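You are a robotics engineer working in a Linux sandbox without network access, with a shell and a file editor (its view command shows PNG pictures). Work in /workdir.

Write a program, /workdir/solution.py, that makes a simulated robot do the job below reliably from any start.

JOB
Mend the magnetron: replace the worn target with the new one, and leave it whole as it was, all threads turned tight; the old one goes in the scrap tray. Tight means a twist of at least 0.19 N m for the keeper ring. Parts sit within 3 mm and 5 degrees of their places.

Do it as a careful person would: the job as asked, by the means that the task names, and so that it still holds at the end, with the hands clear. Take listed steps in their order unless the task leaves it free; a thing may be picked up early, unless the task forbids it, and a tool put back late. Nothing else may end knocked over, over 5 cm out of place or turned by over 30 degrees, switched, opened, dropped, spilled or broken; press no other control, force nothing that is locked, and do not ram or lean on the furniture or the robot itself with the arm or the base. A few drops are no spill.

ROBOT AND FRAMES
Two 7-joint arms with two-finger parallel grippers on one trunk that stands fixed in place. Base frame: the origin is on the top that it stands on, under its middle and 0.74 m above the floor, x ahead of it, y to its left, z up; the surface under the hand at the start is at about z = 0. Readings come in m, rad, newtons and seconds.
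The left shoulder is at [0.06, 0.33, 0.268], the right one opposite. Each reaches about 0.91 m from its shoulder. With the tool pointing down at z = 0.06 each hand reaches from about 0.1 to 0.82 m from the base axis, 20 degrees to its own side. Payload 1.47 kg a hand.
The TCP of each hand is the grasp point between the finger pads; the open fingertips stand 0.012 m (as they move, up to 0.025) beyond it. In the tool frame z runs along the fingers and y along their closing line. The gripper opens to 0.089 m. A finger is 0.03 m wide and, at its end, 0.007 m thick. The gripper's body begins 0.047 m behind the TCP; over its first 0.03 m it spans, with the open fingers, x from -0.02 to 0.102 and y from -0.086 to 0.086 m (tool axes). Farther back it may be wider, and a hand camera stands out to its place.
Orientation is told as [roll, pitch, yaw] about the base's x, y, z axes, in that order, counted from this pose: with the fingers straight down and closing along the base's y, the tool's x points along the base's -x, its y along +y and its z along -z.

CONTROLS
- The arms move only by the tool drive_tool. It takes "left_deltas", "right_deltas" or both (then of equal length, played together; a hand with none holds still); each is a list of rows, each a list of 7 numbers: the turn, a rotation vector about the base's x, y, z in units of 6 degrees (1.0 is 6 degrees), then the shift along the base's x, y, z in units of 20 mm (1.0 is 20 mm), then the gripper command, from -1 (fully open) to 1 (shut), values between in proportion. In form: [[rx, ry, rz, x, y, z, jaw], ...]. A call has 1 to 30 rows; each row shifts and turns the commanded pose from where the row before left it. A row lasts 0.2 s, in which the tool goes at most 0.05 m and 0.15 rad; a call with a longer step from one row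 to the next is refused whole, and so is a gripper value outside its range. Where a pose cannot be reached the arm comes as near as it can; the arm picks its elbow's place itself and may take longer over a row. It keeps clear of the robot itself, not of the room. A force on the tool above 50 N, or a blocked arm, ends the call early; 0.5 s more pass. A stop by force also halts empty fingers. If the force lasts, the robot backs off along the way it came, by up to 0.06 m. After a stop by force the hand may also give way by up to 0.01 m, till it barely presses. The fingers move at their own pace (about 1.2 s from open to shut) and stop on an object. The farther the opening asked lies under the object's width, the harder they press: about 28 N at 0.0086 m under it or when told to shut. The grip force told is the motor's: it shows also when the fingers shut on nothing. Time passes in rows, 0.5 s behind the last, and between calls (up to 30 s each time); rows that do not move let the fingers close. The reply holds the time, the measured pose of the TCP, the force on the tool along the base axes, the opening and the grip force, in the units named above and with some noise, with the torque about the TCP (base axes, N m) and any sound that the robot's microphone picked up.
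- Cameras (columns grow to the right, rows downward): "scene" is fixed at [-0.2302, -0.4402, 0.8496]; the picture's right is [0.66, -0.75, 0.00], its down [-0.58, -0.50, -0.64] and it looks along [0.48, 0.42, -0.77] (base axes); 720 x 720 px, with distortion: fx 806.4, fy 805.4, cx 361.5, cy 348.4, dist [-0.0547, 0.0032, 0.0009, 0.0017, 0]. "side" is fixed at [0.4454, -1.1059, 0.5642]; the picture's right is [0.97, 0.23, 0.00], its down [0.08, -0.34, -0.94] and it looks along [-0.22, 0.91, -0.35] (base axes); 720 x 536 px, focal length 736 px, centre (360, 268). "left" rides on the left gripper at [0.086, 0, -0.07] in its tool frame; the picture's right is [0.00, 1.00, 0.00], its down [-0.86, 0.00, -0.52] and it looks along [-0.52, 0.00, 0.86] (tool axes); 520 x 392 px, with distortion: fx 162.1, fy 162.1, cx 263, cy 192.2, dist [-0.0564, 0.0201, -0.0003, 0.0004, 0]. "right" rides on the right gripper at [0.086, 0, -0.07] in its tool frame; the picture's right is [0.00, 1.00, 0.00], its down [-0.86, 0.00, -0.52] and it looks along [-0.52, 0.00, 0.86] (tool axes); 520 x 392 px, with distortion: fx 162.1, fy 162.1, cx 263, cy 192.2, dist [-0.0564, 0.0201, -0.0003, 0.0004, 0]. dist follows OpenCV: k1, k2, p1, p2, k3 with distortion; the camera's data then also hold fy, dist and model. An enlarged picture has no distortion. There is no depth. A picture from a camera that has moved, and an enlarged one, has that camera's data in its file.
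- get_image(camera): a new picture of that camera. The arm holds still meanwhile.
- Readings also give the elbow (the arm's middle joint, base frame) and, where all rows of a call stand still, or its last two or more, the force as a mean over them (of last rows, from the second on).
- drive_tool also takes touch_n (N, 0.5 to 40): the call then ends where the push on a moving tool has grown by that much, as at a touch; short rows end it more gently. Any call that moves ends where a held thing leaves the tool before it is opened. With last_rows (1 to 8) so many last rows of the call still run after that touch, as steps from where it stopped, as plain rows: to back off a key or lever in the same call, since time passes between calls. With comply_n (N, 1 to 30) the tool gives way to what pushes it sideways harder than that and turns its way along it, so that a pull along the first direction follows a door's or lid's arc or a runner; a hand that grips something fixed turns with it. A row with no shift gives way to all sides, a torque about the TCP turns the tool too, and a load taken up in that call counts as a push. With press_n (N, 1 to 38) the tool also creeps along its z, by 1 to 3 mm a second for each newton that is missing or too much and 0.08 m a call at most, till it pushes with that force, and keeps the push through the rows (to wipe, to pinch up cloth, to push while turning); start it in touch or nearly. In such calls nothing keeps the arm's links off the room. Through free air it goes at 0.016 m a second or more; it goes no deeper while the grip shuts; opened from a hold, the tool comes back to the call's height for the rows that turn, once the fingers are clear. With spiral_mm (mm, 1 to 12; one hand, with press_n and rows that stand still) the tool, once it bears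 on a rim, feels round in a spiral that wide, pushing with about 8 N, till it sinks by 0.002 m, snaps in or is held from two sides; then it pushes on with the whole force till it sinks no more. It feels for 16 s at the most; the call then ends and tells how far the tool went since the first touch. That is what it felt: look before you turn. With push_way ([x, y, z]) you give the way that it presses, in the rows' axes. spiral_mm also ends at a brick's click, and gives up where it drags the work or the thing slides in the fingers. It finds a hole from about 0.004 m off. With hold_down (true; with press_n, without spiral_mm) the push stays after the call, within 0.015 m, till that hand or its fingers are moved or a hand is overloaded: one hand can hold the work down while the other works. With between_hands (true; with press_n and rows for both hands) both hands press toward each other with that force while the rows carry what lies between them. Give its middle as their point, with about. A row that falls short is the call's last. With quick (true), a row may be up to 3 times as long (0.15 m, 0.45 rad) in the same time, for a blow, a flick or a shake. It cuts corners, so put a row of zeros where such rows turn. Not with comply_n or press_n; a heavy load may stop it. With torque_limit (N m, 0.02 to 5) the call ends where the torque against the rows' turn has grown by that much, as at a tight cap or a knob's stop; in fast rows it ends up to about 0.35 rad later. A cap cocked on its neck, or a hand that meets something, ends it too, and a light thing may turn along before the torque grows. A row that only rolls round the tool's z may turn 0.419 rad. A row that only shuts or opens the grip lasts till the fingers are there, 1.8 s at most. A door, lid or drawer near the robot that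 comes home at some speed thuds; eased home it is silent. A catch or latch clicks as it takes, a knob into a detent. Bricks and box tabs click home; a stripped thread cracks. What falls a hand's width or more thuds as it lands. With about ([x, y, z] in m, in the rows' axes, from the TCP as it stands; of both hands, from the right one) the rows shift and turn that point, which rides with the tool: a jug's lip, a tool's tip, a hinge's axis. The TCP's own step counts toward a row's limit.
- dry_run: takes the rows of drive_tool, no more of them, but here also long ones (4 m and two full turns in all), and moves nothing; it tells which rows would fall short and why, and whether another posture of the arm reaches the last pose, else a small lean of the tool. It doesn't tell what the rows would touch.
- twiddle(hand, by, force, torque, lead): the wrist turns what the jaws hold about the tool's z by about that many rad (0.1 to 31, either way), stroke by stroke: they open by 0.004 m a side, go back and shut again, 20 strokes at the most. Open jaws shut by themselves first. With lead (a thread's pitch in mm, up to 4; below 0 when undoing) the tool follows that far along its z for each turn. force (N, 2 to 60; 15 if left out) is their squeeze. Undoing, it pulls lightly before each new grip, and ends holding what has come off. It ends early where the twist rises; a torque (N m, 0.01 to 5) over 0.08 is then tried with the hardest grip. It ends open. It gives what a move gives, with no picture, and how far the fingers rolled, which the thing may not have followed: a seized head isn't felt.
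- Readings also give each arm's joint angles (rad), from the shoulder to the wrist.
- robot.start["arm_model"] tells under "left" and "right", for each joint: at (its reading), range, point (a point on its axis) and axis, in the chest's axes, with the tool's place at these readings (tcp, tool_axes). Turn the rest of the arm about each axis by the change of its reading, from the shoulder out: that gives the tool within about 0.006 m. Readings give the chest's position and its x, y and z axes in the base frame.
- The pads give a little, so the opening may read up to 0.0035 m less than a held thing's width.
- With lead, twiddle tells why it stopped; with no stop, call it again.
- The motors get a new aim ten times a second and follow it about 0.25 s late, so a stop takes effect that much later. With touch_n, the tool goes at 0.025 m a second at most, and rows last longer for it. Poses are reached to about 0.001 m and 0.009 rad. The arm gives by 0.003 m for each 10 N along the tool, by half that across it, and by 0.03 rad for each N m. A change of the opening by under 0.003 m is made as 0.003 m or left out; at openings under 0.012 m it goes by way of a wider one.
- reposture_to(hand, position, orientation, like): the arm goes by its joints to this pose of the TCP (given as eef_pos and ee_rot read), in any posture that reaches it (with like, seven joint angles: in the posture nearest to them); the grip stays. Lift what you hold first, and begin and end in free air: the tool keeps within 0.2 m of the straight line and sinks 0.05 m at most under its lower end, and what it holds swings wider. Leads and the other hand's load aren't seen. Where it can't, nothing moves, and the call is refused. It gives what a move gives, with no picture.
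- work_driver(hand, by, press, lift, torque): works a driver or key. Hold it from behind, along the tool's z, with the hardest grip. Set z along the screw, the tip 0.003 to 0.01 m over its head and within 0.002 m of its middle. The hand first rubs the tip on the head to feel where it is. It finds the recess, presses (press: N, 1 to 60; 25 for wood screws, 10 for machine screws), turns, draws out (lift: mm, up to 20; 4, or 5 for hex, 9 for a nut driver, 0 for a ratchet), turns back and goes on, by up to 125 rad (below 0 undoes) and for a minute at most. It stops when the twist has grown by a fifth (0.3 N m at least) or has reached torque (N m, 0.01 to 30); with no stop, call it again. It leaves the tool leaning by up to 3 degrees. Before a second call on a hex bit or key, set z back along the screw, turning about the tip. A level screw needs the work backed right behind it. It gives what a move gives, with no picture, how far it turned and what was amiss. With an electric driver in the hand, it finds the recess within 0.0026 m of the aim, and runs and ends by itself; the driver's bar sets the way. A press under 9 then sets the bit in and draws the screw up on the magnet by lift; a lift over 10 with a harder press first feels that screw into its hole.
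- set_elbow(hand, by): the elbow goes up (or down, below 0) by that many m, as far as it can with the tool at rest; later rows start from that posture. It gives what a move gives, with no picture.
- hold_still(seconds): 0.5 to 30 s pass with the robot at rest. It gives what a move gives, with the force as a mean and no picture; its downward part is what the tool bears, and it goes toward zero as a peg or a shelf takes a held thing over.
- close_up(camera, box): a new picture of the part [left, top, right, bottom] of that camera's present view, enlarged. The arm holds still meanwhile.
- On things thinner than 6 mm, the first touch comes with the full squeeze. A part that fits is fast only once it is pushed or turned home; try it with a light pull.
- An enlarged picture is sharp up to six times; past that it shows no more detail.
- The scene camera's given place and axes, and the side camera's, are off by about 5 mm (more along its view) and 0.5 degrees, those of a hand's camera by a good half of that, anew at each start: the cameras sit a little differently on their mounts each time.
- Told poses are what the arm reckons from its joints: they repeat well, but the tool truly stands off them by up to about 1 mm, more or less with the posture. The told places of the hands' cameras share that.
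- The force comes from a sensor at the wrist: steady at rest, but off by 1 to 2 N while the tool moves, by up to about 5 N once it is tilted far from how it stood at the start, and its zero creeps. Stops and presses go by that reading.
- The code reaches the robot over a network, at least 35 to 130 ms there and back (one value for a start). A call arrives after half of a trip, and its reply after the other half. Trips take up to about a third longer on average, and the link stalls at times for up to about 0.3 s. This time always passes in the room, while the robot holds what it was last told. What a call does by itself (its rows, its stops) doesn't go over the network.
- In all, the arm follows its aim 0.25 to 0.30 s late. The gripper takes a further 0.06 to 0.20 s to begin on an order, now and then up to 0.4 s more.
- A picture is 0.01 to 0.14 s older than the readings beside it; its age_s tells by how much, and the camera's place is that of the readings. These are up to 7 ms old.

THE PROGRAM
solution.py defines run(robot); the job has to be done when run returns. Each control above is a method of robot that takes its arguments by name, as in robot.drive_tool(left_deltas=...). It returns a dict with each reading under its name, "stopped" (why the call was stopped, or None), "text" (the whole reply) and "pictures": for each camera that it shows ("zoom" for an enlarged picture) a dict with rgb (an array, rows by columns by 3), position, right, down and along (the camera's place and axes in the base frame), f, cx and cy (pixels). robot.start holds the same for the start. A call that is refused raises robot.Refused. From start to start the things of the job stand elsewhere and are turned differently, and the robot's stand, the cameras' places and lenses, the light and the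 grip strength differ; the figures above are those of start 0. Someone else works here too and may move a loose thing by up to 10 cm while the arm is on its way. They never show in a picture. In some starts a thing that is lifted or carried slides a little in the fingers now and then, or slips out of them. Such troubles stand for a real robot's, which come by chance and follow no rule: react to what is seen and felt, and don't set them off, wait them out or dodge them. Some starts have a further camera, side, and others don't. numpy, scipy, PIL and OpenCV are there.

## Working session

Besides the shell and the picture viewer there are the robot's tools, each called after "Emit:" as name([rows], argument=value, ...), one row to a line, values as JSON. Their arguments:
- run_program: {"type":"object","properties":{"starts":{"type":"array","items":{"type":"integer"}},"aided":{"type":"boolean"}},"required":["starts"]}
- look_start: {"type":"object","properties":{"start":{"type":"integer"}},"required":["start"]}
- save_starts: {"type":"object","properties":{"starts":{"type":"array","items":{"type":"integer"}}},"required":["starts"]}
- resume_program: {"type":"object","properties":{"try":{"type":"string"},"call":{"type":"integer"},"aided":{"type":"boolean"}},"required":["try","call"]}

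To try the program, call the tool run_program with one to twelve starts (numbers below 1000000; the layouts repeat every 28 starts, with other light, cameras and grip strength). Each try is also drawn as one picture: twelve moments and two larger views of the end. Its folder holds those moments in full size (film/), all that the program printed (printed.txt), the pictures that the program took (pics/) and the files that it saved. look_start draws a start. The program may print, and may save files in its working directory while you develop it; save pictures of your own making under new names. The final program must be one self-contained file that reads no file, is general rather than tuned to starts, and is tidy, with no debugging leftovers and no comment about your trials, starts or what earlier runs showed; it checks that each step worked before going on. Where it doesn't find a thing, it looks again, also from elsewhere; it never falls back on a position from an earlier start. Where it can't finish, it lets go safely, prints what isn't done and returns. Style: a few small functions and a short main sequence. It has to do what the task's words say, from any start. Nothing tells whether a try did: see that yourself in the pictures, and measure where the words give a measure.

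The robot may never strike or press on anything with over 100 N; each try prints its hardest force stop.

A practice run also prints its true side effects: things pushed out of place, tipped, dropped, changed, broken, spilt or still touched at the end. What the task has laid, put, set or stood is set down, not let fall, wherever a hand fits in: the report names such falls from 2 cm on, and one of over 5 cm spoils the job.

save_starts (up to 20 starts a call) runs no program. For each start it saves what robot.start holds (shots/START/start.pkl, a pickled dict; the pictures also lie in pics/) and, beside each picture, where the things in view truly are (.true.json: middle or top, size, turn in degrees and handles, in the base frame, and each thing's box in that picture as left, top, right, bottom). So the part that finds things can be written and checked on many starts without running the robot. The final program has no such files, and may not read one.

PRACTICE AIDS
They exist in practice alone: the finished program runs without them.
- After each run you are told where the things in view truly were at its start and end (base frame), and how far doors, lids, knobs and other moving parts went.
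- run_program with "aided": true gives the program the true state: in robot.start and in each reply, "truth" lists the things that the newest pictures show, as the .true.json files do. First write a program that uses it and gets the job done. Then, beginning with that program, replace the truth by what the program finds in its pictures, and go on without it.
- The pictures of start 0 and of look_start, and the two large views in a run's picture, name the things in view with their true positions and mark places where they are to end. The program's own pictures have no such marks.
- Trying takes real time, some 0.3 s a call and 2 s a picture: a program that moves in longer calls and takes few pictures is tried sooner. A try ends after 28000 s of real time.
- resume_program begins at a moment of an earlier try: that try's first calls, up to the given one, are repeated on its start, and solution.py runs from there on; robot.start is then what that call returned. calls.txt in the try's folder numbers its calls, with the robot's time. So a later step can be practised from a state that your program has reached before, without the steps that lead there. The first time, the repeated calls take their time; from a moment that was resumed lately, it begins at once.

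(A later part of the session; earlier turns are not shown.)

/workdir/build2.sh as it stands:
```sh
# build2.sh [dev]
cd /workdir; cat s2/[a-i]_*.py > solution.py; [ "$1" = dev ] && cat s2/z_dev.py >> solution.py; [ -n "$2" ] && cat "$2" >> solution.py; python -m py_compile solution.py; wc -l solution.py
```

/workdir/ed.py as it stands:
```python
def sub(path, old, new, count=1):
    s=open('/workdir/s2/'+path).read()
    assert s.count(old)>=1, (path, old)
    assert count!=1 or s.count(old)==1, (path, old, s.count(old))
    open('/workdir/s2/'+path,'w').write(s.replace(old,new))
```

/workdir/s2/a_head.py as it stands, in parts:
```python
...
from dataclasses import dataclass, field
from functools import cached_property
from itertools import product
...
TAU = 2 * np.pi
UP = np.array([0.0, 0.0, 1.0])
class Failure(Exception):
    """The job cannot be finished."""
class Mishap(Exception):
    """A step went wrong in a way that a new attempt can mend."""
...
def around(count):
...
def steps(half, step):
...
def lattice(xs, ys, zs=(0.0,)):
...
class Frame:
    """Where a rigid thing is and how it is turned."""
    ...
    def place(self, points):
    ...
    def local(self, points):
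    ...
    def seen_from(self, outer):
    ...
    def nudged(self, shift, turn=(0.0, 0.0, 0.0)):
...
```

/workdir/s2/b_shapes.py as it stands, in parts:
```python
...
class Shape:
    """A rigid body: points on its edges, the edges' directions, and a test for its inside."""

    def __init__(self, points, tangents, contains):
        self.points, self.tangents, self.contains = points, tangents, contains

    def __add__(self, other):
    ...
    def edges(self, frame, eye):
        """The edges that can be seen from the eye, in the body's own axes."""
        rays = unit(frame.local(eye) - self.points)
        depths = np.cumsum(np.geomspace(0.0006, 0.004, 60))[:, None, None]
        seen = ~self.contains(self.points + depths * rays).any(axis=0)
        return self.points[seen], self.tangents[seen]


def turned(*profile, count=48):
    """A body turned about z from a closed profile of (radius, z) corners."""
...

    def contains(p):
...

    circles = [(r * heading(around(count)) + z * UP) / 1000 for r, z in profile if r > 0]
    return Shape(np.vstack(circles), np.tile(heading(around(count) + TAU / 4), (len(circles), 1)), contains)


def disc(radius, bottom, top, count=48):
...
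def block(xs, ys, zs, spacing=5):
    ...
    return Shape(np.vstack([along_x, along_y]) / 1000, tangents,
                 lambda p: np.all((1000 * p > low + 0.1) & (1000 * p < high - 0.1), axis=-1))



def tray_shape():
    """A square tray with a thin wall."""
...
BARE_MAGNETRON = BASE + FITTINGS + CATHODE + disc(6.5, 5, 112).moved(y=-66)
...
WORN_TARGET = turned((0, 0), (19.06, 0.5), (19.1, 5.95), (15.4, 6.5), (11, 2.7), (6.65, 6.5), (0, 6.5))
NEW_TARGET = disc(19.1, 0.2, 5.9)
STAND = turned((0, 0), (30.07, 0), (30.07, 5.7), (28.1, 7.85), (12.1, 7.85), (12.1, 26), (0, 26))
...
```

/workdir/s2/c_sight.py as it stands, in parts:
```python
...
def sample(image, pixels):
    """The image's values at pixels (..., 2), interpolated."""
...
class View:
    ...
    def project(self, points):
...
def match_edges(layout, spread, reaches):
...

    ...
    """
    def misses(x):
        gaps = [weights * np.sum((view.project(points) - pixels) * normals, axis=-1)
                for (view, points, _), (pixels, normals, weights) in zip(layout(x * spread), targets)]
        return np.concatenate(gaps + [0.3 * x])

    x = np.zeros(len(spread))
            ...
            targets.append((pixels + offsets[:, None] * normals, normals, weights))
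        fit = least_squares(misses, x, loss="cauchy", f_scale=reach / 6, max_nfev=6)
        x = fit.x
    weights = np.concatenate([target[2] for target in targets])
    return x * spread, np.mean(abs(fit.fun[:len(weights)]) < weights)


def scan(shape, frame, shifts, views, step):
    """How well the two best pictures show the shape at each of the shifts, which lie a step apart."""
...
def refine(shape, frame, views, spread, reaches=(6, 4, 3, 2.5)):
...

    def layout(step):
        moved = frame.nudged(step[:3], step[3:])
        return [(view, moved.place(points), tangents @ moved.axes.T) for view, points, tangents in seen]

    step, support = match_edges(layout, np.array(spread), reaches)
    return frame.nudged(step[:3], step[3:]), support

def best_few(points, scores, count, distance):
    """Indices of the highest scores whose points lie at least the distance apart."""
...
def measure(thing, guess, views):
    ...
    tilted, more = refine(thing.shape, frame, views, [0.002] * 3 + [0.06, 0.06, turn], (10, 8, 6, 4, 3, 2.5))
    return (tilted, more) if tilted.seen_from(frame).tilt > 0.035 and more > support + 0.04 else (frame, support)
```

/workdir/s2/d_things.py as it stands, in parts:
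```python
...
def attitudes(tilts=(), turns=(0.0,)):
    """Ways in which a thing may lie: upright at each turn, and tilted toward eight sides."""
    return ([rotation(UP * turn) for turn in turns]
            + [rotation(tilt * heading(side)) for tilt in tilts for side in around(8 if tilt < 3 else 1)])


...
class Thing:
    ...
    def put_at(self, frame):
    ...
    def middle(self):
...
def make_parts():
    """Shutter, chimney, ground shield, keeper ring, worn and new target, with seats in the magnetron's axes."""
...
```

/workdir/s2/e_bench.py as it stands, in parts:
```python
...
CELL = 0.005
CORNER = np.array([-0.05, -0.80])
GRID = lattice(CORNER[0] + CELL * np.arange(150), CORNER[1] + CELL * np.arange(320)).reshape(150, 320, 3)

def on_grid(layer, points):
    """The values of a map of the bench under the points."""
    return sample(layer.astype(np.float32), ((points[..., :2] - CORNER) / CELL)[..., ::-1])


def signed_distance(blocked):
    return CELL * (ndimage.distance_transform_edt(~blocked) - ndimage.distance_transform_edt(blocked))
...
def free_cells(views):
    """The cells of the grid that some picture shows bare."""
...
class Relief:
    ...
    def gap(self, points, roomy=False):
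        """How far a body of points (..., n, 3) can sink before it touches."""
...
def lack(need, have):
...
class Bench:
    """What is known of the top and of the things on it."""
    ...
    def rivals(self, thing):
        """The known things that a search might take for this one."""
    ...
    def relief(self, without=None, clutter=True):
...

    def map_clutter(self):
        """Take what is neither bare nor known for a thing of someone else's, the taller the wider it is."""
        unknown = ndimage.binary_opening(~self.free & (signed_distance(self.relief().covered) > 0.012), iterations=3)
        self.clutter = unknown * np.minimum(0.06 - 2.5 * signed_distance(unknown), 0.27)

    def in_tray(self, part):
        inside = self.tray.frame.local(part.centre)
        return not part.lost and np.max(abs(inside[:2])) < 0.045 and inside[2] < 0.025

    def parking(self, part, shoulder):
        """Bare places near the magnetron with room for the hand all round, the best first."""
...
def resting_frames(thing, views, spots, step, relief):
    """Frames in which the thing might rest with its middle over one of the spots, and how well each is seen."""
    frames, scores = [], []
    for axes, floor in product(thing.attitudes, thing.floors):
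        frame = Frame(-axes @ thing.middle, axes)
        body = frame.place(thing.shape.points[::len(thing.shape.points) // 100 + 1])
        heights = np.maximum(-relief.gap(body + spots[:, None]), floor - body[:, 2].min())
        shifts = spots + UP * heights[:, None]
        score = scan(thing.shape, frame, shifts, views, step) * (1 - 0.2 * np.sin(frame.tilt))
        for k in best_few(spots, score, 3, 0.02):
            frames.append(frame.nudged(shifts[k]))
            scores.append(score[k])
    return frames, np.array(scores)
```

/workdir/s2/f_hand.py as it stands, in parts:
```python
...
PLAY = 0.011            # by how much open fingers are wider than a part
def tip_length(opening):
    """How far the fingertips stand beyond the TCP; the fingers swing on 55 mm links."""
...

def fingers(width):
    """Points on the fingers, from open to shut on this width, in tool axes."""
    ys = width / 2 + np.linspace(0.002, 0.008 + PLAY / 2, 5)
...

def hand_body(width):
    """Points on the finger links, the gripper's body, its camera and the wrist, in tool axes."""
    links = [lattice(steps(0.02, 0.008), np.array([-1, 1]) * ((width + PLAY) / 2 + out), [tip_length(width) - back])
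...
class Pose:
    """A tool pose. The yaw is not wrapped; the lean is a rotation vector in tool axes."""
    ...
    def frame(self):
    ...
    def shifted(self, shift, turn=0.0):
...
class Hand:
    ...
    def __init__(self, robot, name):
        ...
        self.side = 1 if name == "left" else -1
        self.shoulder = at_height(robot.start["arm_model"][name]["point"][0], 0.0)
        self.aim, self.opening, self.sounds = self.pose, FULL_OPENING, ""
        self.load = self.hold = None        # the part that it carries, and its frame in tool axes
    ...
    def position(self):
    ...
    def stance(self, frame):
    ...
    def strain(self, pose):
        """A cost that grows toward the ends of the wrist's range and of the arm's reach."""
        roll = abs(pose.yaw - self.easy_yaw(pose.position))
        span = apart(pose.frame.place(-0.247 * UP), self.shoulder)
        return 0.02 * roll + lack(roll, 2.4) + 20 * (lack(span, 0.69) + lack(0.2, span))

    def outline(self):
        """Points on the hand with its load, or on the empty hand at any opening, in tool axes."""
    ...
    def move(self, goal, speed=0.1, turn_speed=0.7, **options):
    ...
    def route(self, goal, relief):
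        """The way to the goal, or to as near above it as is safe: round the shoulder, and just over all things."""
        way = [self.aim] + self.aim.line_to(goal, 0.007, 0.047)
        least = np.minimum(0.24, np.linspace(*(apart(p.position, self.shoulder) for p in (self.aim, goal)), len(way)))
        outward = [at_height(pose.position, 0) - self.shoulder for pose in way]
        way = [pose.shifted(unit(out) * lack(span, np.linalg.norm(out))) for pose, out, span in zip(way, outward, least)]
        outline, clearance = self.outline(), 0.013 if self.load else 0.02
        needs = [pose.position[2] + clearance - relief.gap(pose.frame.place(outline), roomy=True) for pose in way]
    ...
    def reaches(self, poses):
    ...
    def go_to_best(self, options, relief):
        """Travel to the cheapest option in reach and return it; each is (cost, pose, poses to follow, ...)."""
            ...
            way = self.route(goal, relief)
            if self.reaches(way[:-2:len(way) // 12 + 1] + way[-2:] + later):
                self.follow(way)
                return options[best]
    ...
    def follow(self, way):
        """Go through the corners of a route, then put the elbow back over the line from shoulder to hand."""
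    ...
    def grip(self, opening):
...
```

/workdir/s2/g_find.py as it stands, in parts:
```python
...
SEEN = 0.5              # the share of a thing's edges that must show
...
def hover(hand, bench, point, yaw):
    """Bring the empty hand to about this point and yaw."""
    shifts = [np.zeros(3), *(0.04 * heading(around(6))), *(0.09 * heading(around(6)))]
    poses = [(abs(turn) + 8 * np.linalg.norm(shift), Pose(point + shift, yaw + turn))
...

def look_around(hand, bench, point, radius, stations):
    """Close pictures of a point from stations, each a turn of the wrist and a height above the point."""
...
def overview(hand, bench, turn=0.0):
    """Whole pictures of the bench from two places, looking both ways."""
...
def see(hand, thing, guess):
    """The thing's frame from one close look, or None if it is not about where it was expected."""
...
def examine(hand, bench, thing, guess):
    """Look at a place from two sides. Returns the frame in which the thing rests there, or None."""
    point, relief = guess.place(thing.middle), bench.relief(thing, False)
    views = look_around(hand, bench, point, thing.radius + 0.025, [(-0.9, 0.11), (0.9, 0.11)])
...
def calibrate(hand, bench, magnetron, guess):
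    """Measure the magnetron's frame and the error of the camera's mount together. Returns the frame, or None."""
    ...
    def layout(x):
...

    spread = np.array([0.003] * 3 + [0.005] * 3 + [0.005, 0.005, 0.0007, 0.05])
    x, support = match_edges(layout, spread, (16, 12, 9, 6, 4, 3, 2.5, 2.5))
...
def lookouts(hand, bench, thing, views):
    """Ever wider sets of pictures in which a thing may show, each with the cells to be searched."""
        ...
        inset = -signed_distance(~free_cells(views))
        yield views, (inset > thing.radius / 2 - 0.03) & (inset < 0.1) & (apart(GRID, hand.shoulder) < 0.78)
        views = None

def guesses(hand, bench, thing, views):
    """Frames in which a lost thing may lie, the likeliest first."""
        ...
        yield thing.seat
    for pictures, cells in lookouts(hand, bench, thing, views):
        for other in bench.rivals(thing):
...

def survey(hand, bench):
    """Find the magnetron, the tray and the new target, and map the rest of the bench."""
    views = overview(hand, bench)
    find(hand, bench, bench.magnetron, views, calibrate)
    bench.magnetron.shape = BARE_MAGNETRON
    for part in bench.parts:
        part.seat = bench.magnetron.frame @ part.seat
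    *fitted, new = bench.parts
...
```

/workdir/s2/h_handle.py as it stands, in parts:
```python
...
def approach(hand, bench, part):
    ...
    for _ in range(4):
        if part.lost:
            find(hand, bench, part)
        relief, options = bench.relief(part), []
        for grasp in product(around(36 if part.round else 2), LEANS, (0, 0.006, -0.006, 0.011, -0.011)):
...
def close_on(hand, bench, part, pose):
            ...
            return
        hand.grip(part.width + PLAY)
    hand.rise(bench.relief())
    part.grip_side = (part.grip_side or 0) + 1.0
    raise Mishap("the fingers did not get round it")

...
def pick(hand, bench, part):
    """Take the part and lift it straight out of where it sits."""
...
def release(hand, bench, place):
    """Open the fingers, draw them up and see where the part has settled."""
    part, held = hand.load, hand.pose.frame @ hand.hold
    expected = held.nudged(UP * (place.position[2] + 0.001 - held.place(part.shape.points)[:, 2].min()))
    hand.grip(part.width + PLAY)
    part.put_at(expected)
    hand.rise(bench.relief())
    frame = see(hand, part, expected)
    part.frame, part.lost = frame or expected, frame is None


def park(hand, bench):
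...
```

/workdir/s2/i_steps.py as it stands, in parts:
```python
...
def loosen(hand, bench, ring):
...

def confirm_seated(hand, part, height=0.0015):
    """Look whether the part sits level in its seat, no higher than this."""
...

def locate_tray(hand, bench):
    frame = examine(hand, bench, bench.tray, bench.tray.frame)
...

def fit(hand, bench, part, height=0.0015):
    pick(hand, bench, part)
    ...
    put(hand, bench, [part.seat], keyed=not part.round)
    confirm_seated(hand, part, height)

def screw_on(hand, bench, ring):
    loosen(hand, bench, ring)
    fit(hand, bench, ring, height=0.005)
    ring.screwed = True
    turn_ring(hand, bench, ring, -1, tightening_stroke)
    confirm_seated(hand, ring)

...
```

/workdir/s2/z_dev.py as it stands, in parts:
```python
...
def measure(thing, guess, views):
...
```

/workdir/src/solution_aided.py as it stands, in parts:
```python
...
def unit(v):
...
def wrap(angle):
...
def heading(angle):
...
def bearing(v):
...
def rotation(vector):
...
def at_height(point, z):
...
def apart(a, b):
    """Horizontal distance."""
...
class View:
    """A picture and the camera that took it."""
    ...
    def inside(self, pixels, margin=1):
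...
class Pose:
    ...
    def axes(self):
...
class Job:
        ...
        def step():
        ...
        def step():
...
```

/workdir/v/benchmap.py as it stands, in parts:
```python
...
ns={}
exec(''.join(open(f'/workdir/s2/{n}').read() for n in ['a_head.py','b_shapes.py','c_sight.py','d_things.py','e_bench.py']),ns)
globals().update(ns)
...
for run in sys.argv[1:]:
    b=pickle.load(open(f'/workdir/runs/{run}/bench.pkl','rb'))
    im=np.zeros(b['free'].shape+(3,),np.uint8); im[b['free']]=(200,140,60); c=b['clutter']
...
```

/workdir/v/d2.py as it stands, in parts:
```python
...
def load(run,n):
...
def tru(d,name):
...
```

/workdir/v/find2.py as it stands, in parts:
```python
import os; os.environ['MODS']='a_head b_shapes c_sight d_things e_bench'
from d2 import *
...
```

```bash
cd /workdir && cp -r s2 /tmp/s2_018 && cat > /tmp/e2.py <<'EOF'
import sys; sys.path.insert(0,'/workdir')
from ed import sub
sub('b_shapes.py',"NEW_TARGET = disc(19.1, 0.2, 5.9)","NEW_TARGET = turned((0, 0), (19.13, 0.35), (19.13, 5.7), (18.6, 6.35), (0, 6.35))")
sub('b_shapes.py','''    def __init__(self, points, tangents, contains):
        self.points, self.tangents, self.contains = points, tangents, contains
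''','''    def __init__(self, points, tangents, contains, wall=np.zeros((0, 2))):
        self.points, self.tangents, self.contains = points, tangents, contains
        self.wall = wall        # (radius, z) along a round wall whose outline shows
''')
sub('b_shapes.py','''        rays = unit(frame.local(eye) - self.points)
        depths = np.cumsum(np.geomspace(0.0006, 0.004, 60))[:, None, None]
        seen = ~self.contains(self.points + depths * rays).any(axis=0)
        return self.points[seen], self.tangents[seen]
''','''        eye, (radii, heights) = frame.local(eye), self.wall.T[..., None]
        spread = np.arccos(np.minimum(radii[:, 0] / np.hypot(*eye[:2]), 1))
        sides = np.vstack([radii * heading(bearing(eye) + way * spread) + heights * UP for way in (-1, 1)])
        points, tangents = np.vstack([self.points, sides]), np.vstack([self.tangents, 0 * sides + UP])
        depths = np.cumsum(np.geomspace(0.0006, 0.004, 60))[:, None, None]
        seen = ~self.contains(points + depths * unit(eye - points)).any(axis=0)
        return points[seen], tangents[seen]
''')
sub('b_shapes.py','''    return Shape(np.vstack(circles), np.tile(heading(around(count) + TAU / 4), (len(circles), 1)), contains)
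''','''    wall = profile[profile[:, 0] > profile[:, 0].max() - 0.2]
    wall = np.linspace(wall[0], wall[-1], int(np.ptp(wall[:, 1]) / 1.5) + 2)[1:-1] / 1000
    return Shape(np.vstack(circles), np.tile(heading(around(count) + TAU / 4), (len(circles), 1)), contains, wall)
''')
sub('b_shapes.py',"axis=-1))\n\n\n\ndef tray","axis=-1))\n\n\ndef tray")
sub('c_sight.py','''    def misses(x):
        gaps = [weights * np.sum((view.project(points) - pixels) * normals, axis=-1)
                for (view, points, _), (pixels, normals, weights) in zip(layout(x * spread), targets)]
        return np.concatenate(gaps + [0.3 * x])
''','''    def gaps(x):
        return np.concatenate([np.sum((view.project(points) - pixels) * normals, axis=-1)
                               for (view, points, _), (pixels, normals, _) in zip(layout(x * spread), targets)])

    def misses(x):
        scaled = weights * gaps(x) / (reach / 6)
        return np.append(reach / 6 * np.sign(scaled) * np.sqrt(np.log1p(scaled ** 2)), 0.3 * x)
''')
sub('c_sight.py','''        fit = least_squares(misses, x, loss="cauchy", f_scale=reach / 6, max_nfev=6)
        x = fit.x
    weights = np.concatenate([target[2] for target in targets])
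    return x * spread, np.mean(abs(fit.fun[:len(weights)]) < weights)
''','''        weights = np.concatenate([target[2] for target in targets])
        x = least_squares(misses, x, max_nfev=6).x
    return x * spread, np.mean((abs(gaps(x)) < 1) & (weights > 0))
''')
sub('c_sight.py','''        moved = frame.nudged(step[:3], step[3:])
''','''        moved = frame.nudged(step[:3], frame.axes @ step[3:])
''')
sub('c_sight.py',"    return frame.nudged(step[:3], step[3:]), support","    return frame.nudged(step[:3], frame.axes @ step[3:]), support")
sub('g_find.py',"[0.005, 0.005, 0.0007, 0.05]","[0.005, 0.005, 0.0, 0.05]")
sub('d_things.py','''    """Ways in which a thing may lie: upright at each turn, and tilted toward eight sides."""
    return ([rotation(UP * turn) for turn in turns]
            + [rotation(tilt * heading(side)) for tilt in tilts for side in around(8 if tilt < 3 else 1)])
''','''    """Ways in which a thing may lie: upright at each turn, and tilted toward all sides."""
    return ([rotation(UP * turn) for turn in turns]
            + [rotation(tilt * heading(side)) for tilt in tilts for side in around(max(int(24 * np.sin(tilt)), 1))])
''')
EOF
python /tmp/e2.py; cat v/meas1.py | head -50
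```

```text
import os; os.environ['MODS']='a_head b_shapes c_sight d_things'
from d2 import *
import time
from multiprocessing import Pool
CAL=pickle.load(open('v/cal2.pkl','rb'))
PARTS={p.name:p for p in make_parts()}
def tframe(d,name,x):
    t=tru(d,name)
    if not t or t['tilt']>0: return None
    c=np.array(t['centre']); z=t['foot_top_z'][0]; yaw=np.radians(t['yaw'])
    if name=='keeper ring': z=(t['foot_top_z'][0]+t['foot_top_z'][1])/2-0.0075
    if name=='shutter': return Frame(at_height(c+0.041*heading(yaw),z)+x[6:9],rotation(UP*(yaw+np.pi)))
    return Frame(np.array([c[0],c[1],z])+x[6:9])
def job(run):
    rng=np.random.default_rng(1); out=[]; x=CAL[run]
    for d in loadall(run):
        for name,p in PARTS.items():
            if d['tag'].endswith(name) and d['tag'].split()[0] in ('before','gripped','lifted','over','set','touched','fitted') and d['picture']['f']>300:
                f=tframe(d,name,x); v=View(d['picture'],x[:6])
                if f is None or not v.inside(v.project(f.position)): continue
                g=f.nudged(rng.uniform(-1,1,3)*(0.003,0.003,0.002)+UP*rng.choice([0,0.004]))
                t0=time.time(); m,s=measure(p,g,[v]); t=time.time()-t0
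                g=f.nudged(0.022*heading(np.array(rng.uniform(0,TAU)))); m2,s2=measure(p,g,[v])
                out.append((name,run,d['n'],d['tag'],1000*(m.position-f.position),np.degrees(m.tilt),np.degrees(wrap(m.turn-f.turn)),s,s2,t))
    return out
if __name__=='__main__':
    R=sum(Pool(2).map(job,RUNS),[])
    for name in PARTS:
        r=[a for a in R if a[0]==name]; E=np.array([a[4] for a in r]); S=np.array([a[7] for a in r]); S2=np.array([a[8] for a in r])
        print(name,len(r),'mean',E.mean(0).round(2),'sd',E.std(0).round(2),'support',np.percentile(S,[0,5,50]).round(2),'absent',np.percentile(S2,[50,95,100]).round(2),'t',round(np.mean([a[9] for a in r]),2))
        for a in r:
            if a[7]<0.5 or np.abs(a[4]).max()>1.8 or a[5]>0.1 or abs(a[6])>1.5: print('   ',a[1:4],a[4].round(1),round(a[5],1),round(a[6],1),round(a[7],2))
```

```bash
cd /workdir && cat > v/meas2.py <<'EOF'
import os; os.environ['MODS']='a_head b_shapes c_sight d_things'
from d2 import *
import time
from multiprocessing import Pool
PARTS={p.name:p for p in make_parts()}
def tframe(d,name):
    t=tru(d,name)
    if not t or t['tilt']>0: return None
    c=np.array(t['centre']); yaw=np.radians(t['yaw']); z=(t['foot_top_z'][0]+t['foot_top_z'][1])/2-PARTS[name].middle[2]
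    if name=='shutter': return Frame(at_height(c+0.041*heading(yaw),z),rotation(UP*(yaw+np.pi)))
    return Frame(np.array([c[0],c[1],z]))
def job(run):
    rng=np.random.default_rng(1); out=[]
    for d in loadall(run):
        for name,p in PARTS.items():
            if name in d['tag'] and d['tag'].split()[-1] in ('approach','check_hold','release','confirm_seated'):
                f=tframe(d,name); v=View(d['picture'],d['mount_error'])
                if f is None or not v.inside(v.project(f.position)): continue
                g=f.nudged(rng.uniform(-1,1,3)*(0.002,0.002,0.002)+UP*rng.choice([0,0.003]))
                t0=time.time(); m,s=measure(p,g,[v]); t=time.time()-t0
                g=f.nudged(0.022*heading(np.array(rng.uniform(0,TAU)))); m2,s2=measure(p,g,[v])
                out.append((name,run,d['n'],d['tag'].split()[-1],1000*(m.position-f.position),np.degrees(m.tilt),np.degrees(wrap(m.turn-f.turn)),s,s2,t))
    return out
if __name__=='__main__':
    R=sum(Pool(2).map(job,sys.argv[1:] or [f'018_start{s}' for s in (0,1,2,3,5,6,8,9)]),[])
    for name in PARTS:
        r=[a for a in R if a[0]==name]; E=np.array([a[4] for a in r]); S=np.array([a[7] for a in r]); S2=np.array([a[8] for a in r])
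        print(name,len(r),'mean',E.mean(0).round(2),'sd',E.std(0).round(2),'support',np.percentile(S,[0,5,50]).round(2),'absent',np.percentile(S2,[50,95,100]).round(2),'t',round(np.mean([a[9] for a in r]),2))
        for a in r:
            if a[7]<0.53 or np.abs(a[4]).max()>2 or a[5]>0.1 or abs(a[6])>1.5: print('   ',a[1:4],a[4].round(1),round(a[5],1),round(a[6],1),round(a[7],2))
EOF
time python v/meas2.py
```

```text
shutter 100 mean [ 0.01  0.52 -0.99] sd [0.68 0.47 0.46] support [0.56 0.57 0.64] absent [0.19 0.29 0.45] t 0.08
    ('018_start5', 69, 'check_hold') [-2.1  0.8 -1.4] 0.0 0.1 0.57
    ('018_start6', 84, 'confirm_seated') [-0.8  1.4 -2.7] 0.0 -0.1 0.6
chimney 72 mean [ 0.14 -0.08  0.07] sd [0.63 0.58 0.44] support [0.69 0.74 0.8 ] absent [0.17 0.25 0.27] t 0.09
ground shield 81 mean [ 0.09 -0.14  0.07] sd [0.58 0.61 0.41] support [0.4  0.71 0.8 ] absent [0.16 0.23 0.29] t 0.1
    ('018_start8', 47, 'approach') [-0.7 -0.6  0.2] 0.0 0.0 0.4
keeper ring 79 mean [ 0.14  0.03 -0.17] sd [0.61 0.57 0.48] support [0.6  0.66 0.82] absent [0.13 0.22 0.27] t 0.09
worn target 32 mean [ 0.09 -0.2   0.59] sd [0.62 0.59 0.37] support [0.71 0.79 0.88] absent [0.12 0.16 0.17] t 0.09
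new target 52 mean [ 0.13 -0.34  0.94] sd [0.55 1.13 1.41] support [0.53 0.59 0.79] absent [0.11 0.2  0.24] t 0.08
    ('018_start0', 39, 'release') [ 0.4 -1.7  3.3] 0.0 0.0 0.71
    ('018_start0', 40, 'confirm_seated') [ 0.5 -1.7  3.3] 0.0 0.0 0.74
    ('018_start1', 39, 'release') [ 0.7 -2.4  3.6] 0.0 0.0 0.76
    ('018_start1', 45, 'confirm_seated') [-0.9 -1.1  2.4] 0.0 0.0 0.58
    ('018_start2', 40, 'confirm_seated') [ 1.1 -1.4  3.8] 2.3 0.0 0.71
    ('018_start3', 39, 'release') [ 0.  -3.4  3.8] 0.0 0.0 0.6
    ('018_start3', 40, 'confirm_seated') [-0.1 -1.7  1.6] 2.2 0.0 0.56
    ('018_start5', 39, 'release') [ 0.9 -2.9  4.6] 0.0 0.0 0.53
    ('018_start8', 39, 'release') [ 1.  -3.7  6.1] 3.6 0.0 0.68
real	0m33.435s
user	1m2.953s
sys	0m3.126s
```

```bash
cd /workdir && cat > v/fall1.py <<'EOF'
import os; os.environ['MODS']='a_head b_shapes c_sight d_things e_bench'
from d2 import *
import time
def bench_of(run):
    b=pickle.load(open(f'runs/{run}/bench.pkl','rb')); B=Bench(); B.free,B.clutter=b['free'],b['clutter']
    B.magnetron.shape=BARE_MAGNETRON; B.stand.shape=STAND
    for t in (B.magnetron,B.tray,B.stand,*B.parts):
        t.put_at(Frame(*b['frames'][t.name]))
    for p in B.parts: p.seat=B.magnetron.frame@p.seat
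    return B
def fm(f): return f"{np.round(1000*f.position,1)} ax {np.round(f.axes[:,2],2)}"
def V(run,*ns): return [View(d['picture'],d['mount_error']) for d in (load(run,n) for n in ns)]
if __name__=='__main__':
    run='018_start21'; B=bench_of(run); sh,ch,S=B.parts[:3]
    sh.put_at(Frame(np.array([.301,-.247,0]),rotation(UP*1.47))); ch.put_at(Frame(np.array([.22,-.17,0]))); S.lost=True
    views=V(run,29,30,31); cells=apart(GRID,np.array([.127,-.096]))<0.14
    for o in B.rivals(S): cells&=apart(GRID,o.centre)>0.7*o.radius
    alone=signed_distance(B.relief(S).covered)>S.radius/2
    for region in (cells&alone,cells&~alone&(B.clutter==0)):
        t0=time.time(); F,sc=resting_frames(S,views,GRID[region],CELL,B.relief(S,False))
        for k in best_few(np.array([f.place(S.middle) for f in F]),sc,3,0.02): print(np.round(1000*F[k].place(S.middle)),fm(F[k]),round(sc[k],2))
        print(time.time()-t0)
    views=V(run,34,35); t0=time.time()
    spots=np.array([.175,-.195,0])+lattice(steps(0.015,0.0025),steps(0.015,0.0025))
    F,sc=resting_frames(S,views,spots,0.0025,B.relief(S,False))
    for k in np.argsort(-sc)[:6]:
        f,s=measure(S,F[k],views); print(round(sc[k],2),fm(F[k]),'->',fm(f),np.round(1000*f.place(S.middle),1),round(s,2))
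    print(time.time()-t0)
EOF
python v/fall1.py
```

```text
[ 170. -195.   46.] [ 157.4 -216.9   46.4] ax [0.5  0.87 0.  ] 0.37
[ 65. -40.  34.] [ 74.7 -38.3  11.1] ax [-0.38 -0.07  0.92] 0.33
[ 190. -135.   30.] [ 190.  -160.2   29.6] ax [0. 1. 0.] 0.33
2.887462854385376
[205. -90.  47.] [205.  -64.8  46.5] ax [ 0. -1.  0.] 0.4
[ 165. -200.   44.] [ 171.5 -183.1   61.6] ax [-0.26 -0.67 -0.7 ] 0.38
[185. -95.  47.] [185.  -69.8  46.5] ax [ 0. -1.  0.] 0.37
2.5455527305603027
0.3 [ 190.  -202.5   31.3] ax [0. 0. 1.] -> [ 189.2 -201.5   31.4] ax [0. 0. 1.] [ 189.2 -201.5   56.6] 0.16
0.29 [ 188.8 -182.5   75.2] ax [-0.25 -0.3  -0.92] -> [ 188.5 -187.2   77.7] ax [-0.25 -0.3  -0.92] [ 182.1 -194.8   54.5] 0.18
0.28 [ 194.4 -197.6   28.6] ax [-0.87  0.5   0.  ] -> [ 192.8 -203.5   24.8] ax [-0.87  0.5   0.  ] [ 170.9 -190.9   24.8] 0.3
0.28 [ 179.5 -200.9   50.7] ax [-0.57  0.43 -0.7 ] -> [ 180.  -201.8   46.8] ax [-0.57  0.43 -0.7 ] [ 165.6 -190.9   29.3] 0.19
0.28 [ 192.2 -193.3   75.1] ax [-0.38 -0.07 -0.92] -> [ 191.3 -195.1   78.6] ax [-0.36 -0.03 -0.93] [ 182.3 -195.9   55.1] 0.23
0.27 [ 184.2 -205.3   71.8] ax [ 0.13  0.71 -0.7 ] -> [ 185.6 -206.2   70.3] ax [ 0.13  0.71 -0.7 ] [ 189.  -188.4   52.7] 0.14
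1.074064016342163
```

```bash
cd /workdir && cat > /tmp/e3.py <<'EOF'
import sys; sys.path.insert(0,'/workdir')
from ed import sub
old=open('/workdir/s2/e_bench.py').read()
a=old.index('    frames, scores = [], []\n    for axes, floor')
sub('e_bench.py',old[a:],'''    frames, scores = [], []
    for axes in thing.attitudes:
        frame = Frame(-axes @ thing.middle, axes)
        body = frame.place(thing.shape.points[::len(thing.shape.points) // 100 + 1])
        level = spots - UP * body[:, 2].min()
        rise = -relief.gap(body + level[:, None])
        shifts = np.vstack([level + UP * floor for floor in thing.floors] + [(level + UP * rise[:, None])[rise > 0.002]])
        score = scan(thing.shape, frame, shifts, views, step) * (1 - 0.1 * np.sin(frame.tilt))
        for k in best_few(shifts, score, 3, 0.02):
            frames.append(frame.nudged(shifts[k]))
            scores.append(score[k])
    return frames, np.array(scores)


''')
EOF
python /tmp/e3.py; python v/fall1.py
```

```text
[ 175. -195.   29.] [ 153.1 -182.4   28.6] ax [ 0.87 -0.5   0.  ] 0.46
[ 175. -135.   45.] [ 175.  -160.2   44.9] ax [0. 1. 0.] 0.38
[ 190. -135.   30.] [ 190.  -160.2   29.6] ax [0. 1. 0.] 0.36
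2.7464852333068848
[210. -10.  25.] [210. -10.   0.] ax [0. 0. 1.] 0.61
[215. -95.  30.] [215.  -69.8  29.6] ax [ 0. -1.  0.] 0.47
[230. -10.  33.] [212.6 -15.   50.1] ax [ 0.69  0.2  -0.7 ] 0.46
4.454959154129028
0.56 [ 191.9 -205.1   28.6] ax [-0.87  0.5   0.  ] -> [ 191.5 -206.    28.5] ax [-0.87  0.5   0.  ] [ 169.7 -193.4   28.5] 0.54
0.42 [ 153.1 -184.9   28.6] ax [ 0.87 -0.5   0.  ] -> [ 154.3 -184.6   28.8] ax [ 0.87 -0.5   0.  ] [ 176.1 -197.2   28.8] 0.32
0.39 [ 159.9 -214.4   28.6] ax [0.5  0.87 0.  ] -> [ 159.  -215.6   28.7] ax [0.5  0.87 0.  ] [ 171.7 -193.7   28.7] 0.27
0.34 [ 185.1 -173.1   28.6] ax [-0.5  -0.87  0.  ] -> [ 183.1 -175.1   25.5] ax [-0.5  -0.87  0.  ] [ 170.4 -197.    25.5] 0.29
0.34 [ 154.6 -179.6   29.6] ax [ 0.71 -0.71  0.  ] -> [ 152.6 -179.7   27.5] ax [ 0.71 -0.71  0.  ] [ 170.5 -197.6   27.5] 0.2
0.34 [ 185.4 -212.9   29.6] ax [-0.71  0.71  0.  ] -> [ 185.9 -213.4   28.2] ax [-0.71  0.71  0.  ] [ 168.1 -195.5   28.2] 0.24
1.2144429683685303
```

```bash
cd /workdir && cat > /tmp/e4.py <<'EOF'
import sys; sys.path.insert(0,'/workdir')
from ed import sub
sub('c_sight.py',"    return (tilted, more) if tilted.seen_from(frame).tilt > 0.035 and more > support + 0.04 else (frame, support)",
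 "    distinct = (more - support - 0.02) * tilted.seen_from(frame).tilt > 0.001\n    return (tilted, more) if distinct else (frame, support)")
sub('e_bench.py','''        level = spots - UP * body[:, 2].min()
        rise = -relief.gap(body + level[:, None])
        shifts = np.vstack([level + UP * floor for floor in thing.floors] + [(level + UP * rise[:, None])[rise > 0.002]])
''','''        level = spots - UP * body[:, 2].min()
        rise = -relief.gap(body + level[:, None])
        shifts = np.vstack([level[rise < 0.03] + UP * floor for floor in thing.floors]
                           + [(level + UP * rise[:, None])[rise > 0.002]])
''')
old=open('/workdir/s2/e_bench.py').read()
a=old.index('    def map_clutter'); b=old.index('    def in_tray')
sub('e_bench.py',old[a:b],'''    def map_clutter(self):
        """What is neither bare nor known counts as an obstacle, the taller the wider; off the top may be a wall."""
        known = signed_distance(self.relief(clutter=False).covered) < 0.012
        unknown = ndimage.binary_opening(~self.free & ~known, iterations=3)
        hull = cv2.convexHull(np.int32(np.argwhere(self.free)[:, ::-1]))
        top = ndimage.binary_erosion(cv2.fillConvexPoly(np.zeros(self.free.shape, np.uint8), hull, 1))
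        self.clutter = np.where(top | (GRID[..., 0] < 0.1),
                                unknown * np.minimum(0.06 - 2.5 * signed_distance(~self.free), 0.27), 0.6)

''')
sub('e_bench.py','''def on_grid(layer, points):
    """The values of a map of the bench under the points."""
    return sample(layer.astype(np.float32), ((points[..., :2] - CORNER) / CELL)[..., ::-1])


''','')
sub('f_hand.py','''        self.shoulder = at_height(robot.start["arm_model"][name]["point"][0], 0.0)
''','''        self.shoulder, self.other_shoulder = (at_height(robot.start["arm_model"][arm]["point"][0], 0.0)
                                              for arm in ("left", "right")[::self.side])
''')
sub('f_hand.py','''        """A cost that grows toward the ends of the wrist's range and of the arm's reach."""
''','''        """A cost that grows toward the ends of the wrist's range and of the arm's reach, and near the robot."""
''')
sub('f_hand.py','''        return 0.02 * roll + lack(roll, 2.4) + 20 * (lack(span, 0.69) + lack(0.2, span))
''','''        room = apart(pose.frame.place(hand_body(0.06)), self.other_shoulder).min()
        return (0.02 * roll + lack(roll, 2.4)
                + 20 * (lack(span, 0.69) + lack(0.2, span) + lack(0.11, room) + lack(0.05, pose.position[0])))
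''')
sub('f_hand.py','def hand_body(width):','@cache\ndef hand_body(width):')
sub('f_hand.py','def fingers(width):','@cache\ndef fingers(width):')
sub('a_head.py','from functools import cached_property','from functools import cache, cached_property')
sub('f_hand.py','''round the shoulder, and just over all things."""''','''round the shoulders, and just over all things."""''')
sub('f_hand.py','''        least = np.minimum(0.24, np.linspace(*(apart(p.position, self.shoulder) for p in (self.aim, goal)), len(way)))
        outward = [at_height(pose.position, 0) - self.shoulder for pose in way]
        way = [pose.shifted(unit(out) * lack(span, np.linalg.norm(out))) for pose, out, span in zip(way, outward, least)]
''','''        for shoulder in (self.shoulder, self.other_shoulder):
            outward = np.array([at_height(pose.position, 0) - shoulder for pose in way])
            spans = np.linalg.norm(outward, axis=1)
            detours = lack(np.minimum(0.24, np.linspace(spans[0], spans[-1], len(way))), spans)
            way = [pose.shifted(unit(out) * detour) for pose, out, detour in zip(way, outward, detours)]
''')
sub('f_hand.py','''            if self.reaches(way[:-2:len(way) // 12 + 1] + way[-2:] + later):
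''','''            low = max(pose.position[2] for pose in way) < 0.45
            if low and self.reaches(way[:-2:len(way) // 12 + 1] + way[-2:] + later):
''')
old=open('/workdir/s2/g_find.py').read()
a=old.index('    shifts = [np.zeros(3), *(0.04'); b=old.index('def look_around')
sub('g_find.py',old[a:b],'''    relief, outline, options = bench.relief(), hand.outline(), []
    for turn, shift in product(steps(1.5, 0.3), [np.zeros(3), *(0.04 * heading(around(6))), *(0.09 * heading(around(6)))]):
        pose = hand.stance(Pose(point + shift, yaw + turn).frame)
        climb = lack(0.02, relief.gap(pose.frame.place(outline), roomy=True))
        options.append((abs(turn) + 8 * np.linalg.norm(shift) + 6 * climb, pose, []))
    hand.go_to_best(options, relief)


''')
sub('g_find.py','''        yield views, (inset > thing.radius / 2 - 0.03) & (inset < 0.1) & (apart(GRID, hand.shoulder) < 0.78)
''','''        yield views, (inset > thing.radius / 2 - 0.03) & (inset < 0.1)
''')
old=open('/workdir/s2/g_find.py').read()
a=old.index('    for pictures, cells in lookouts'); b=old.index('def survey')
sub('g_find.py',old[a:b],'''    mapped = isinstance(thing, Part)
    for pictures, cells in lookouts(hand, bench, thing, views):
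        cells &= (apart(GRID, hand.shoulder) < 0.78) & (GRID[..., 0] > 0.02)
        cells &= signed_distance(bench.clutter > (0 if mapped else 0.5)) > 0.025
        for other in bench.rivals(thing):
            cells &= apart(GRID, other.centre) > 0.7 * other.radius
        relief = bench.relief(thing, clutter=False)
        alone = signed_distance(relief.covered) > thing.radius / 2
        for region in filter(np.any, (cells & alone, cells & ~alone)):
            frames, scores = resting_frames(thing, pictures, GRID[region], CELL, relief)
            for k in best_few(np.array([frame.place(thing.middle) for frame in frames]), scores, 3, 0.02):
                yield frames[k]


def find(hand, bench, thing, views=None, check=None):
    """Search for a thing until a close look confirms it; with views, as a part of the survey."""
    thing.lost = True
    for guess in guesses(hand, bench, thing, views):
        if views:
            thing.put_at(guess)
            bench.map_clutter()
            thing.lost = True
        try:
            frame = (check or examine)(hand, bench, thing, guess)
        except Mishap:
            continue
        if frame is not None:
            return thing.put_at(frame)
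    raise Failure(f"the {thing.name} was not found")


def locate(hand, bench, thing):
    """Look at a thing that is in view, and search for it if it is not where it was."""
    frame = see(hand, thing, thing.frame)
    thing.put_at(frame) if frame else find(hand, bench, thing)


''')
sub('g_find.py','''    views = overview(hand, bench)
    find(hand, bench, bench.magnetron, views, calibrate)
''','''    views = overview(hand, bench)
    bench.free = free_cells(views)
    bench.map_clutter()
    find(hand, bench, bench.magnetron, views, calibrate)
''')
sub('g_find.py',"bench.relief(thing, False)","bench.relief(thing, clutter=False)")
sub('h_handle.py','''    """Open the fingers, draw them up and see where the part has settled."""
    part, held = hand.load, hand.pose.frame @ hand.hold
    expected = held.nudged(UP * (place.position[2] + 0.001 - held.place(part.shape.points)[:, 2].min()))
    hand.grip(part.width + PLAY)
    part.put_at(expected)
    hand.rise(bench.relief())
    frame = see(hand, part, expected)
    part.frame, part.lost = frame or expected, frame is None
''','''    """Open the fingers, so that the part settles on the place, and draw them up."""
    part, held = hand.load, hand.pose.frame @ hand.hold
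    part.put_at(held.nudged(UP * (place.position[2] + 0.001 - held.place(part.shape.points)[:, 2].min())))
    hand.grip(part.width + PLAY)
    hand.rise(bench.relief())
''')
old=open('/workdir/s2/i_steps.py').read()
a=old.index('def confirm_seated'); b=old.index('def locate_tray')
sub('i_steps.py',old[a:b],'''def confirm_seated(hand, bench, part, loosely=False):
    """Look from two sides whether the part sits in its seat; one that is not yet fast may stand high and lean."""
    height, tilt = (0.005, 0.09) if loosely else (0.0013, 0.03)
    views = look_around(hand, bench, part.seat.place(part.middle), part.radius + 0.015, [(-0.7, 0.07), (0.7, 0.07)])
    frame, support = measure(part, part.seat.nudged(height * UP), views)
    part.frame, part.lost = frame if support > SEEN else part.seat, support <= SEEN
    off = part.frame.seen_from(part.seat)
    if (part.lost or np.linalg.norm(off.position[:2]) > 0.002 or off.position[2] > height or off.tilt > tilt
            or not part.round and abs(off.turn) > 0.06):
        raise Mishap("it does not sit in its place")


def take_off(hand, bench, part):
    loosen(hand, bench, part)
    pick(hand, bench, part)
    park(hand, bench)
    locate(hand, bench, part)
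    if apart(part.centre, bench.magnetron.frame.position) < 0.1:
        raise Mishap("it is still on the magnetron")


''')
sub('i_steps.py','''    if part.lost:
        find(hand, bench, part)
    locate_tray''','''    locate(hand, bench, part)
    locate_tray''')
sub('i_steps.py',"def fit(hand, bench, part, height=0.0015):","def fit(hand, bench, part, loosely=False):")
sub('i_steps.py',"    confirm_seated(hand, part, height)","    confirm_seated(hand, bench, part, loosely)")
sub('i_steps.py',"height=0.005)","loosely=True)",2)
sub('i_steps.py',"    confirm_seated(hand, ring)","    confirm_seated(hand, bench, ring)")
sub('i_steps.py','''    hand.grip(part.width + PLAY)
    part.frame = part.seat
    confirm_seated(hand, part)
''','''    confirm_seated(hand, bench, part)
''')
EOF
python /tmp/e4.py && sed -n '/^def press_on/,/^def persist/p' s2/i_steps.py
```

```text
def press_on(hand, bench, part):
    """Fit the part, then push on its top with the fingertips until it snaps home."""
    fit(hand, bench, part, loosely=True)
    above = Pose(at_height(part.seat.position, hand.aim.position[2]), hand.aim.yaw)
    top = part.seat.position[2] + 2 * part.middle[2] + tip_length(part.push_opening)
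    hand.move(above)
    hand.grip(part.push_opening)
    hand.feel_down(top, 0.015, 4)
    home = "snap" in hand.sounds
    while not home and hand.position[2] > top - 0.004 and hand.aim.position[2] > top - 0.025:
        hand.move(hand.aim.shifted(-0.002 * UP), 0.005)
        home = "snap" in hand.sounds or hand.reading("ft_force")[2] > 36
    hand.move(above, 0.03)
    confirm_seated(hand, bench, part)
    if not home:
        raise Mishap("it did not snap home")


def persist(hand, bench, step, part):
```

```bash
cd /workdir && grep -h "spiral_mm" runs/018_start5/log.txt | cut -c150-500 | head -2; grep -h -o "heard: [a-z ,]*" runs/018_*/log.txt | sort | uniq -c
cat > /tmp/e5.py <<'EOF'
import sys; sys.path.insert(0,'/workdir')
from ed import sub
sub('i_steps.py','''    above = Pose(at_height(part.seat.position, hand.aim.position[2]), hand.aim.yaw)
    top = part.seat.position[2] + 2 * part.middle[2] + tip_length(part.push_opening)
    hand.move(above)
    hand.grip(part.push_opening)
''','''    top = part.seat.position[2] + 2 * part.middle[2] + tip_length(part.push_opening)
    hand.follow(hand.route(Pose(at_height(part.seat.position, top), hand.aim.yaw), bench.relief()))
    hand.grip(part.push_opening)
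    above = hand.aim
''')
EOF
python /tmp/e5.py; sh build2.sh dev; cat > v/cal3.py <<'EOF'
import os; os.environ['MODS']='a_head b_shapes c_sight d_things e_bench f_hand g_find'
from d2 import *
class H: pass
for s in (0,1,2,3,5,6,8,9,11,16,21,23):
    run=f'018_start{s}'; D=[load(run,n) for n in (5,6,7)]; views=[View(d['picture']) for d in D]
    look_around=lambda *a: views
    h=H(); B=Bench(); c=centre_of(run); f=calibrate(h,B,B.magnetron,Frame(c+[0.002,-0.002,0]))
    print(s,None if f is None else (np.round(1000*(f.position-c),1),round(np.degrees(f.turn),2),np.round(1000*h.mount_error,1)))
EOF
python v/cal3.py
```

```text
push_way=[0, 0, -1] the left tool went since the first touch: [-0.0009, 0.0, 0.0001] | stopped in row 2 (left hand): it sank and bears again, or is held from two sides; the commanded pose is now the measured one
 push_way=[0, 0, -1] the left tool went since the first touch: [-0.0007, 0.0002, 0.0001] | stopped in row 2 (left hand): it sank and bears again, or is held from two sides; the commanded pose is now the measured one
     18 heard: pop
     14 heard: snap
      2 heard: snap 
1357 solution.pyTraceback (most recent call last):
  File "/workdir/v/cal3.py", line 7, in <module>
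    h=H(); B=Bench(); c=centre_of(run); f=calibrate(h,B,B.magnetron,Frame(c+[0.002,-0.002,0]))
                                          ~~~~~~~~~^^^^^^^^^^^^^^^^^^^^^^^^^^^^^^^^^^^^^^^^^^^
  File "g_find", line 67, in calibrate
  File "g_find", line 27, in look_around
    def ortho(v,c,half,res):
                      ^^^^^^
AttributeError: 'H' object has no attribute 'easy_yaw'
```

```bash
cd /workdir && sed -i 's/    look_around=lambda \*a: views/    import d2; d2.look_around=lambda *a: views/' v/cal3.py && python v/cal3.py; grep -h "^calibration" runs/018_start{0,1,2,3}/log.txt
```

```text
0 (array([-0.4, -0.3,  0. ]), np.float64(0.31), array([-0.6, -0.3,  4.9,  0.9,  2.4,  2. ]))
1 (array([ 0.4, -0.4,  0. ]), np.float64(-0.18), array([-0.1, -0.5,  2.5,  0.5,  4.7,  2.1]))
2 (array([1.1, 0.3, 0. ]), np.float64(-0.34), array([-0.6, -0.7,  3. ,  1. ,  0.7, -0.7]))
3 (array([ 0.4, -1.2,  0. ]), np.float64(0.05), array([-2.1, -0.1,  3.7,  1.8, -1.3, -1.2]))
5 (array([-1.2, -0.5,  0. ]), np.float64(0.34), array([ 1.6,  2.2,  1.1, -6. , -2.6, -0. ]))
6 (array([ 0.3, -0.1,  0. ]), np.float64(-0.2), array([ 2.1, -0.7, -5.5,  3.3, -4.2, -1.8]))
8 (array([ 0.3, -0.3,  0. ]), np.float64(0.23), array([-2.3,  3.1, -5.2,  5.4, -1. , -1.4]))
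9 (array([0.3, 0.2, 0. ]), np.float64(-0.27), array([ 2. , -0. ,  2.7,  1. , -2. ,  3.6]))
11 (array([0.4, 0.1, 0. ]), np.float64(-0.1), array([ 2.1, -0.6, -1.6,  4.7, -0.8, -2.1]))
16 (array([ 0.3, -0. ,  0. ]), np.float64(-0.11), array([ 0.1,  1.9, -3.5,  3.7, -1.3, 10.3]))
21 (array([0.4, 0.2, 0. ]), np.float64(-0.11), array([ 2.5, -3. , -1.4, -0.3,  0.3,  2.8]))
23 (array([ 0.3, -0.6,  0. ]), np.float64(0.11), array([-1.1, -2. ,  6.4,  1.6,  2.1,  1.5]))
calibration [-0.6 -0.2  4.8  0.9  2.3  2.  -0.4  1.7  0.1  5.4] 0.77
calibration [-0.2 -0.4  2.3  0.5  5.1  1.4 -1.6 -0.4  0.2 -2.3] 0.75
calibration [-0.6 -0.6  2.8  1.   0.8 -0.7  1.1  0.3  0.3 -5.9] 0.74
calibration [-2.1  0.1  3.5  1.8 -1.3 -1.3  2.4  0.8  0.3  1.1] 0.75
```

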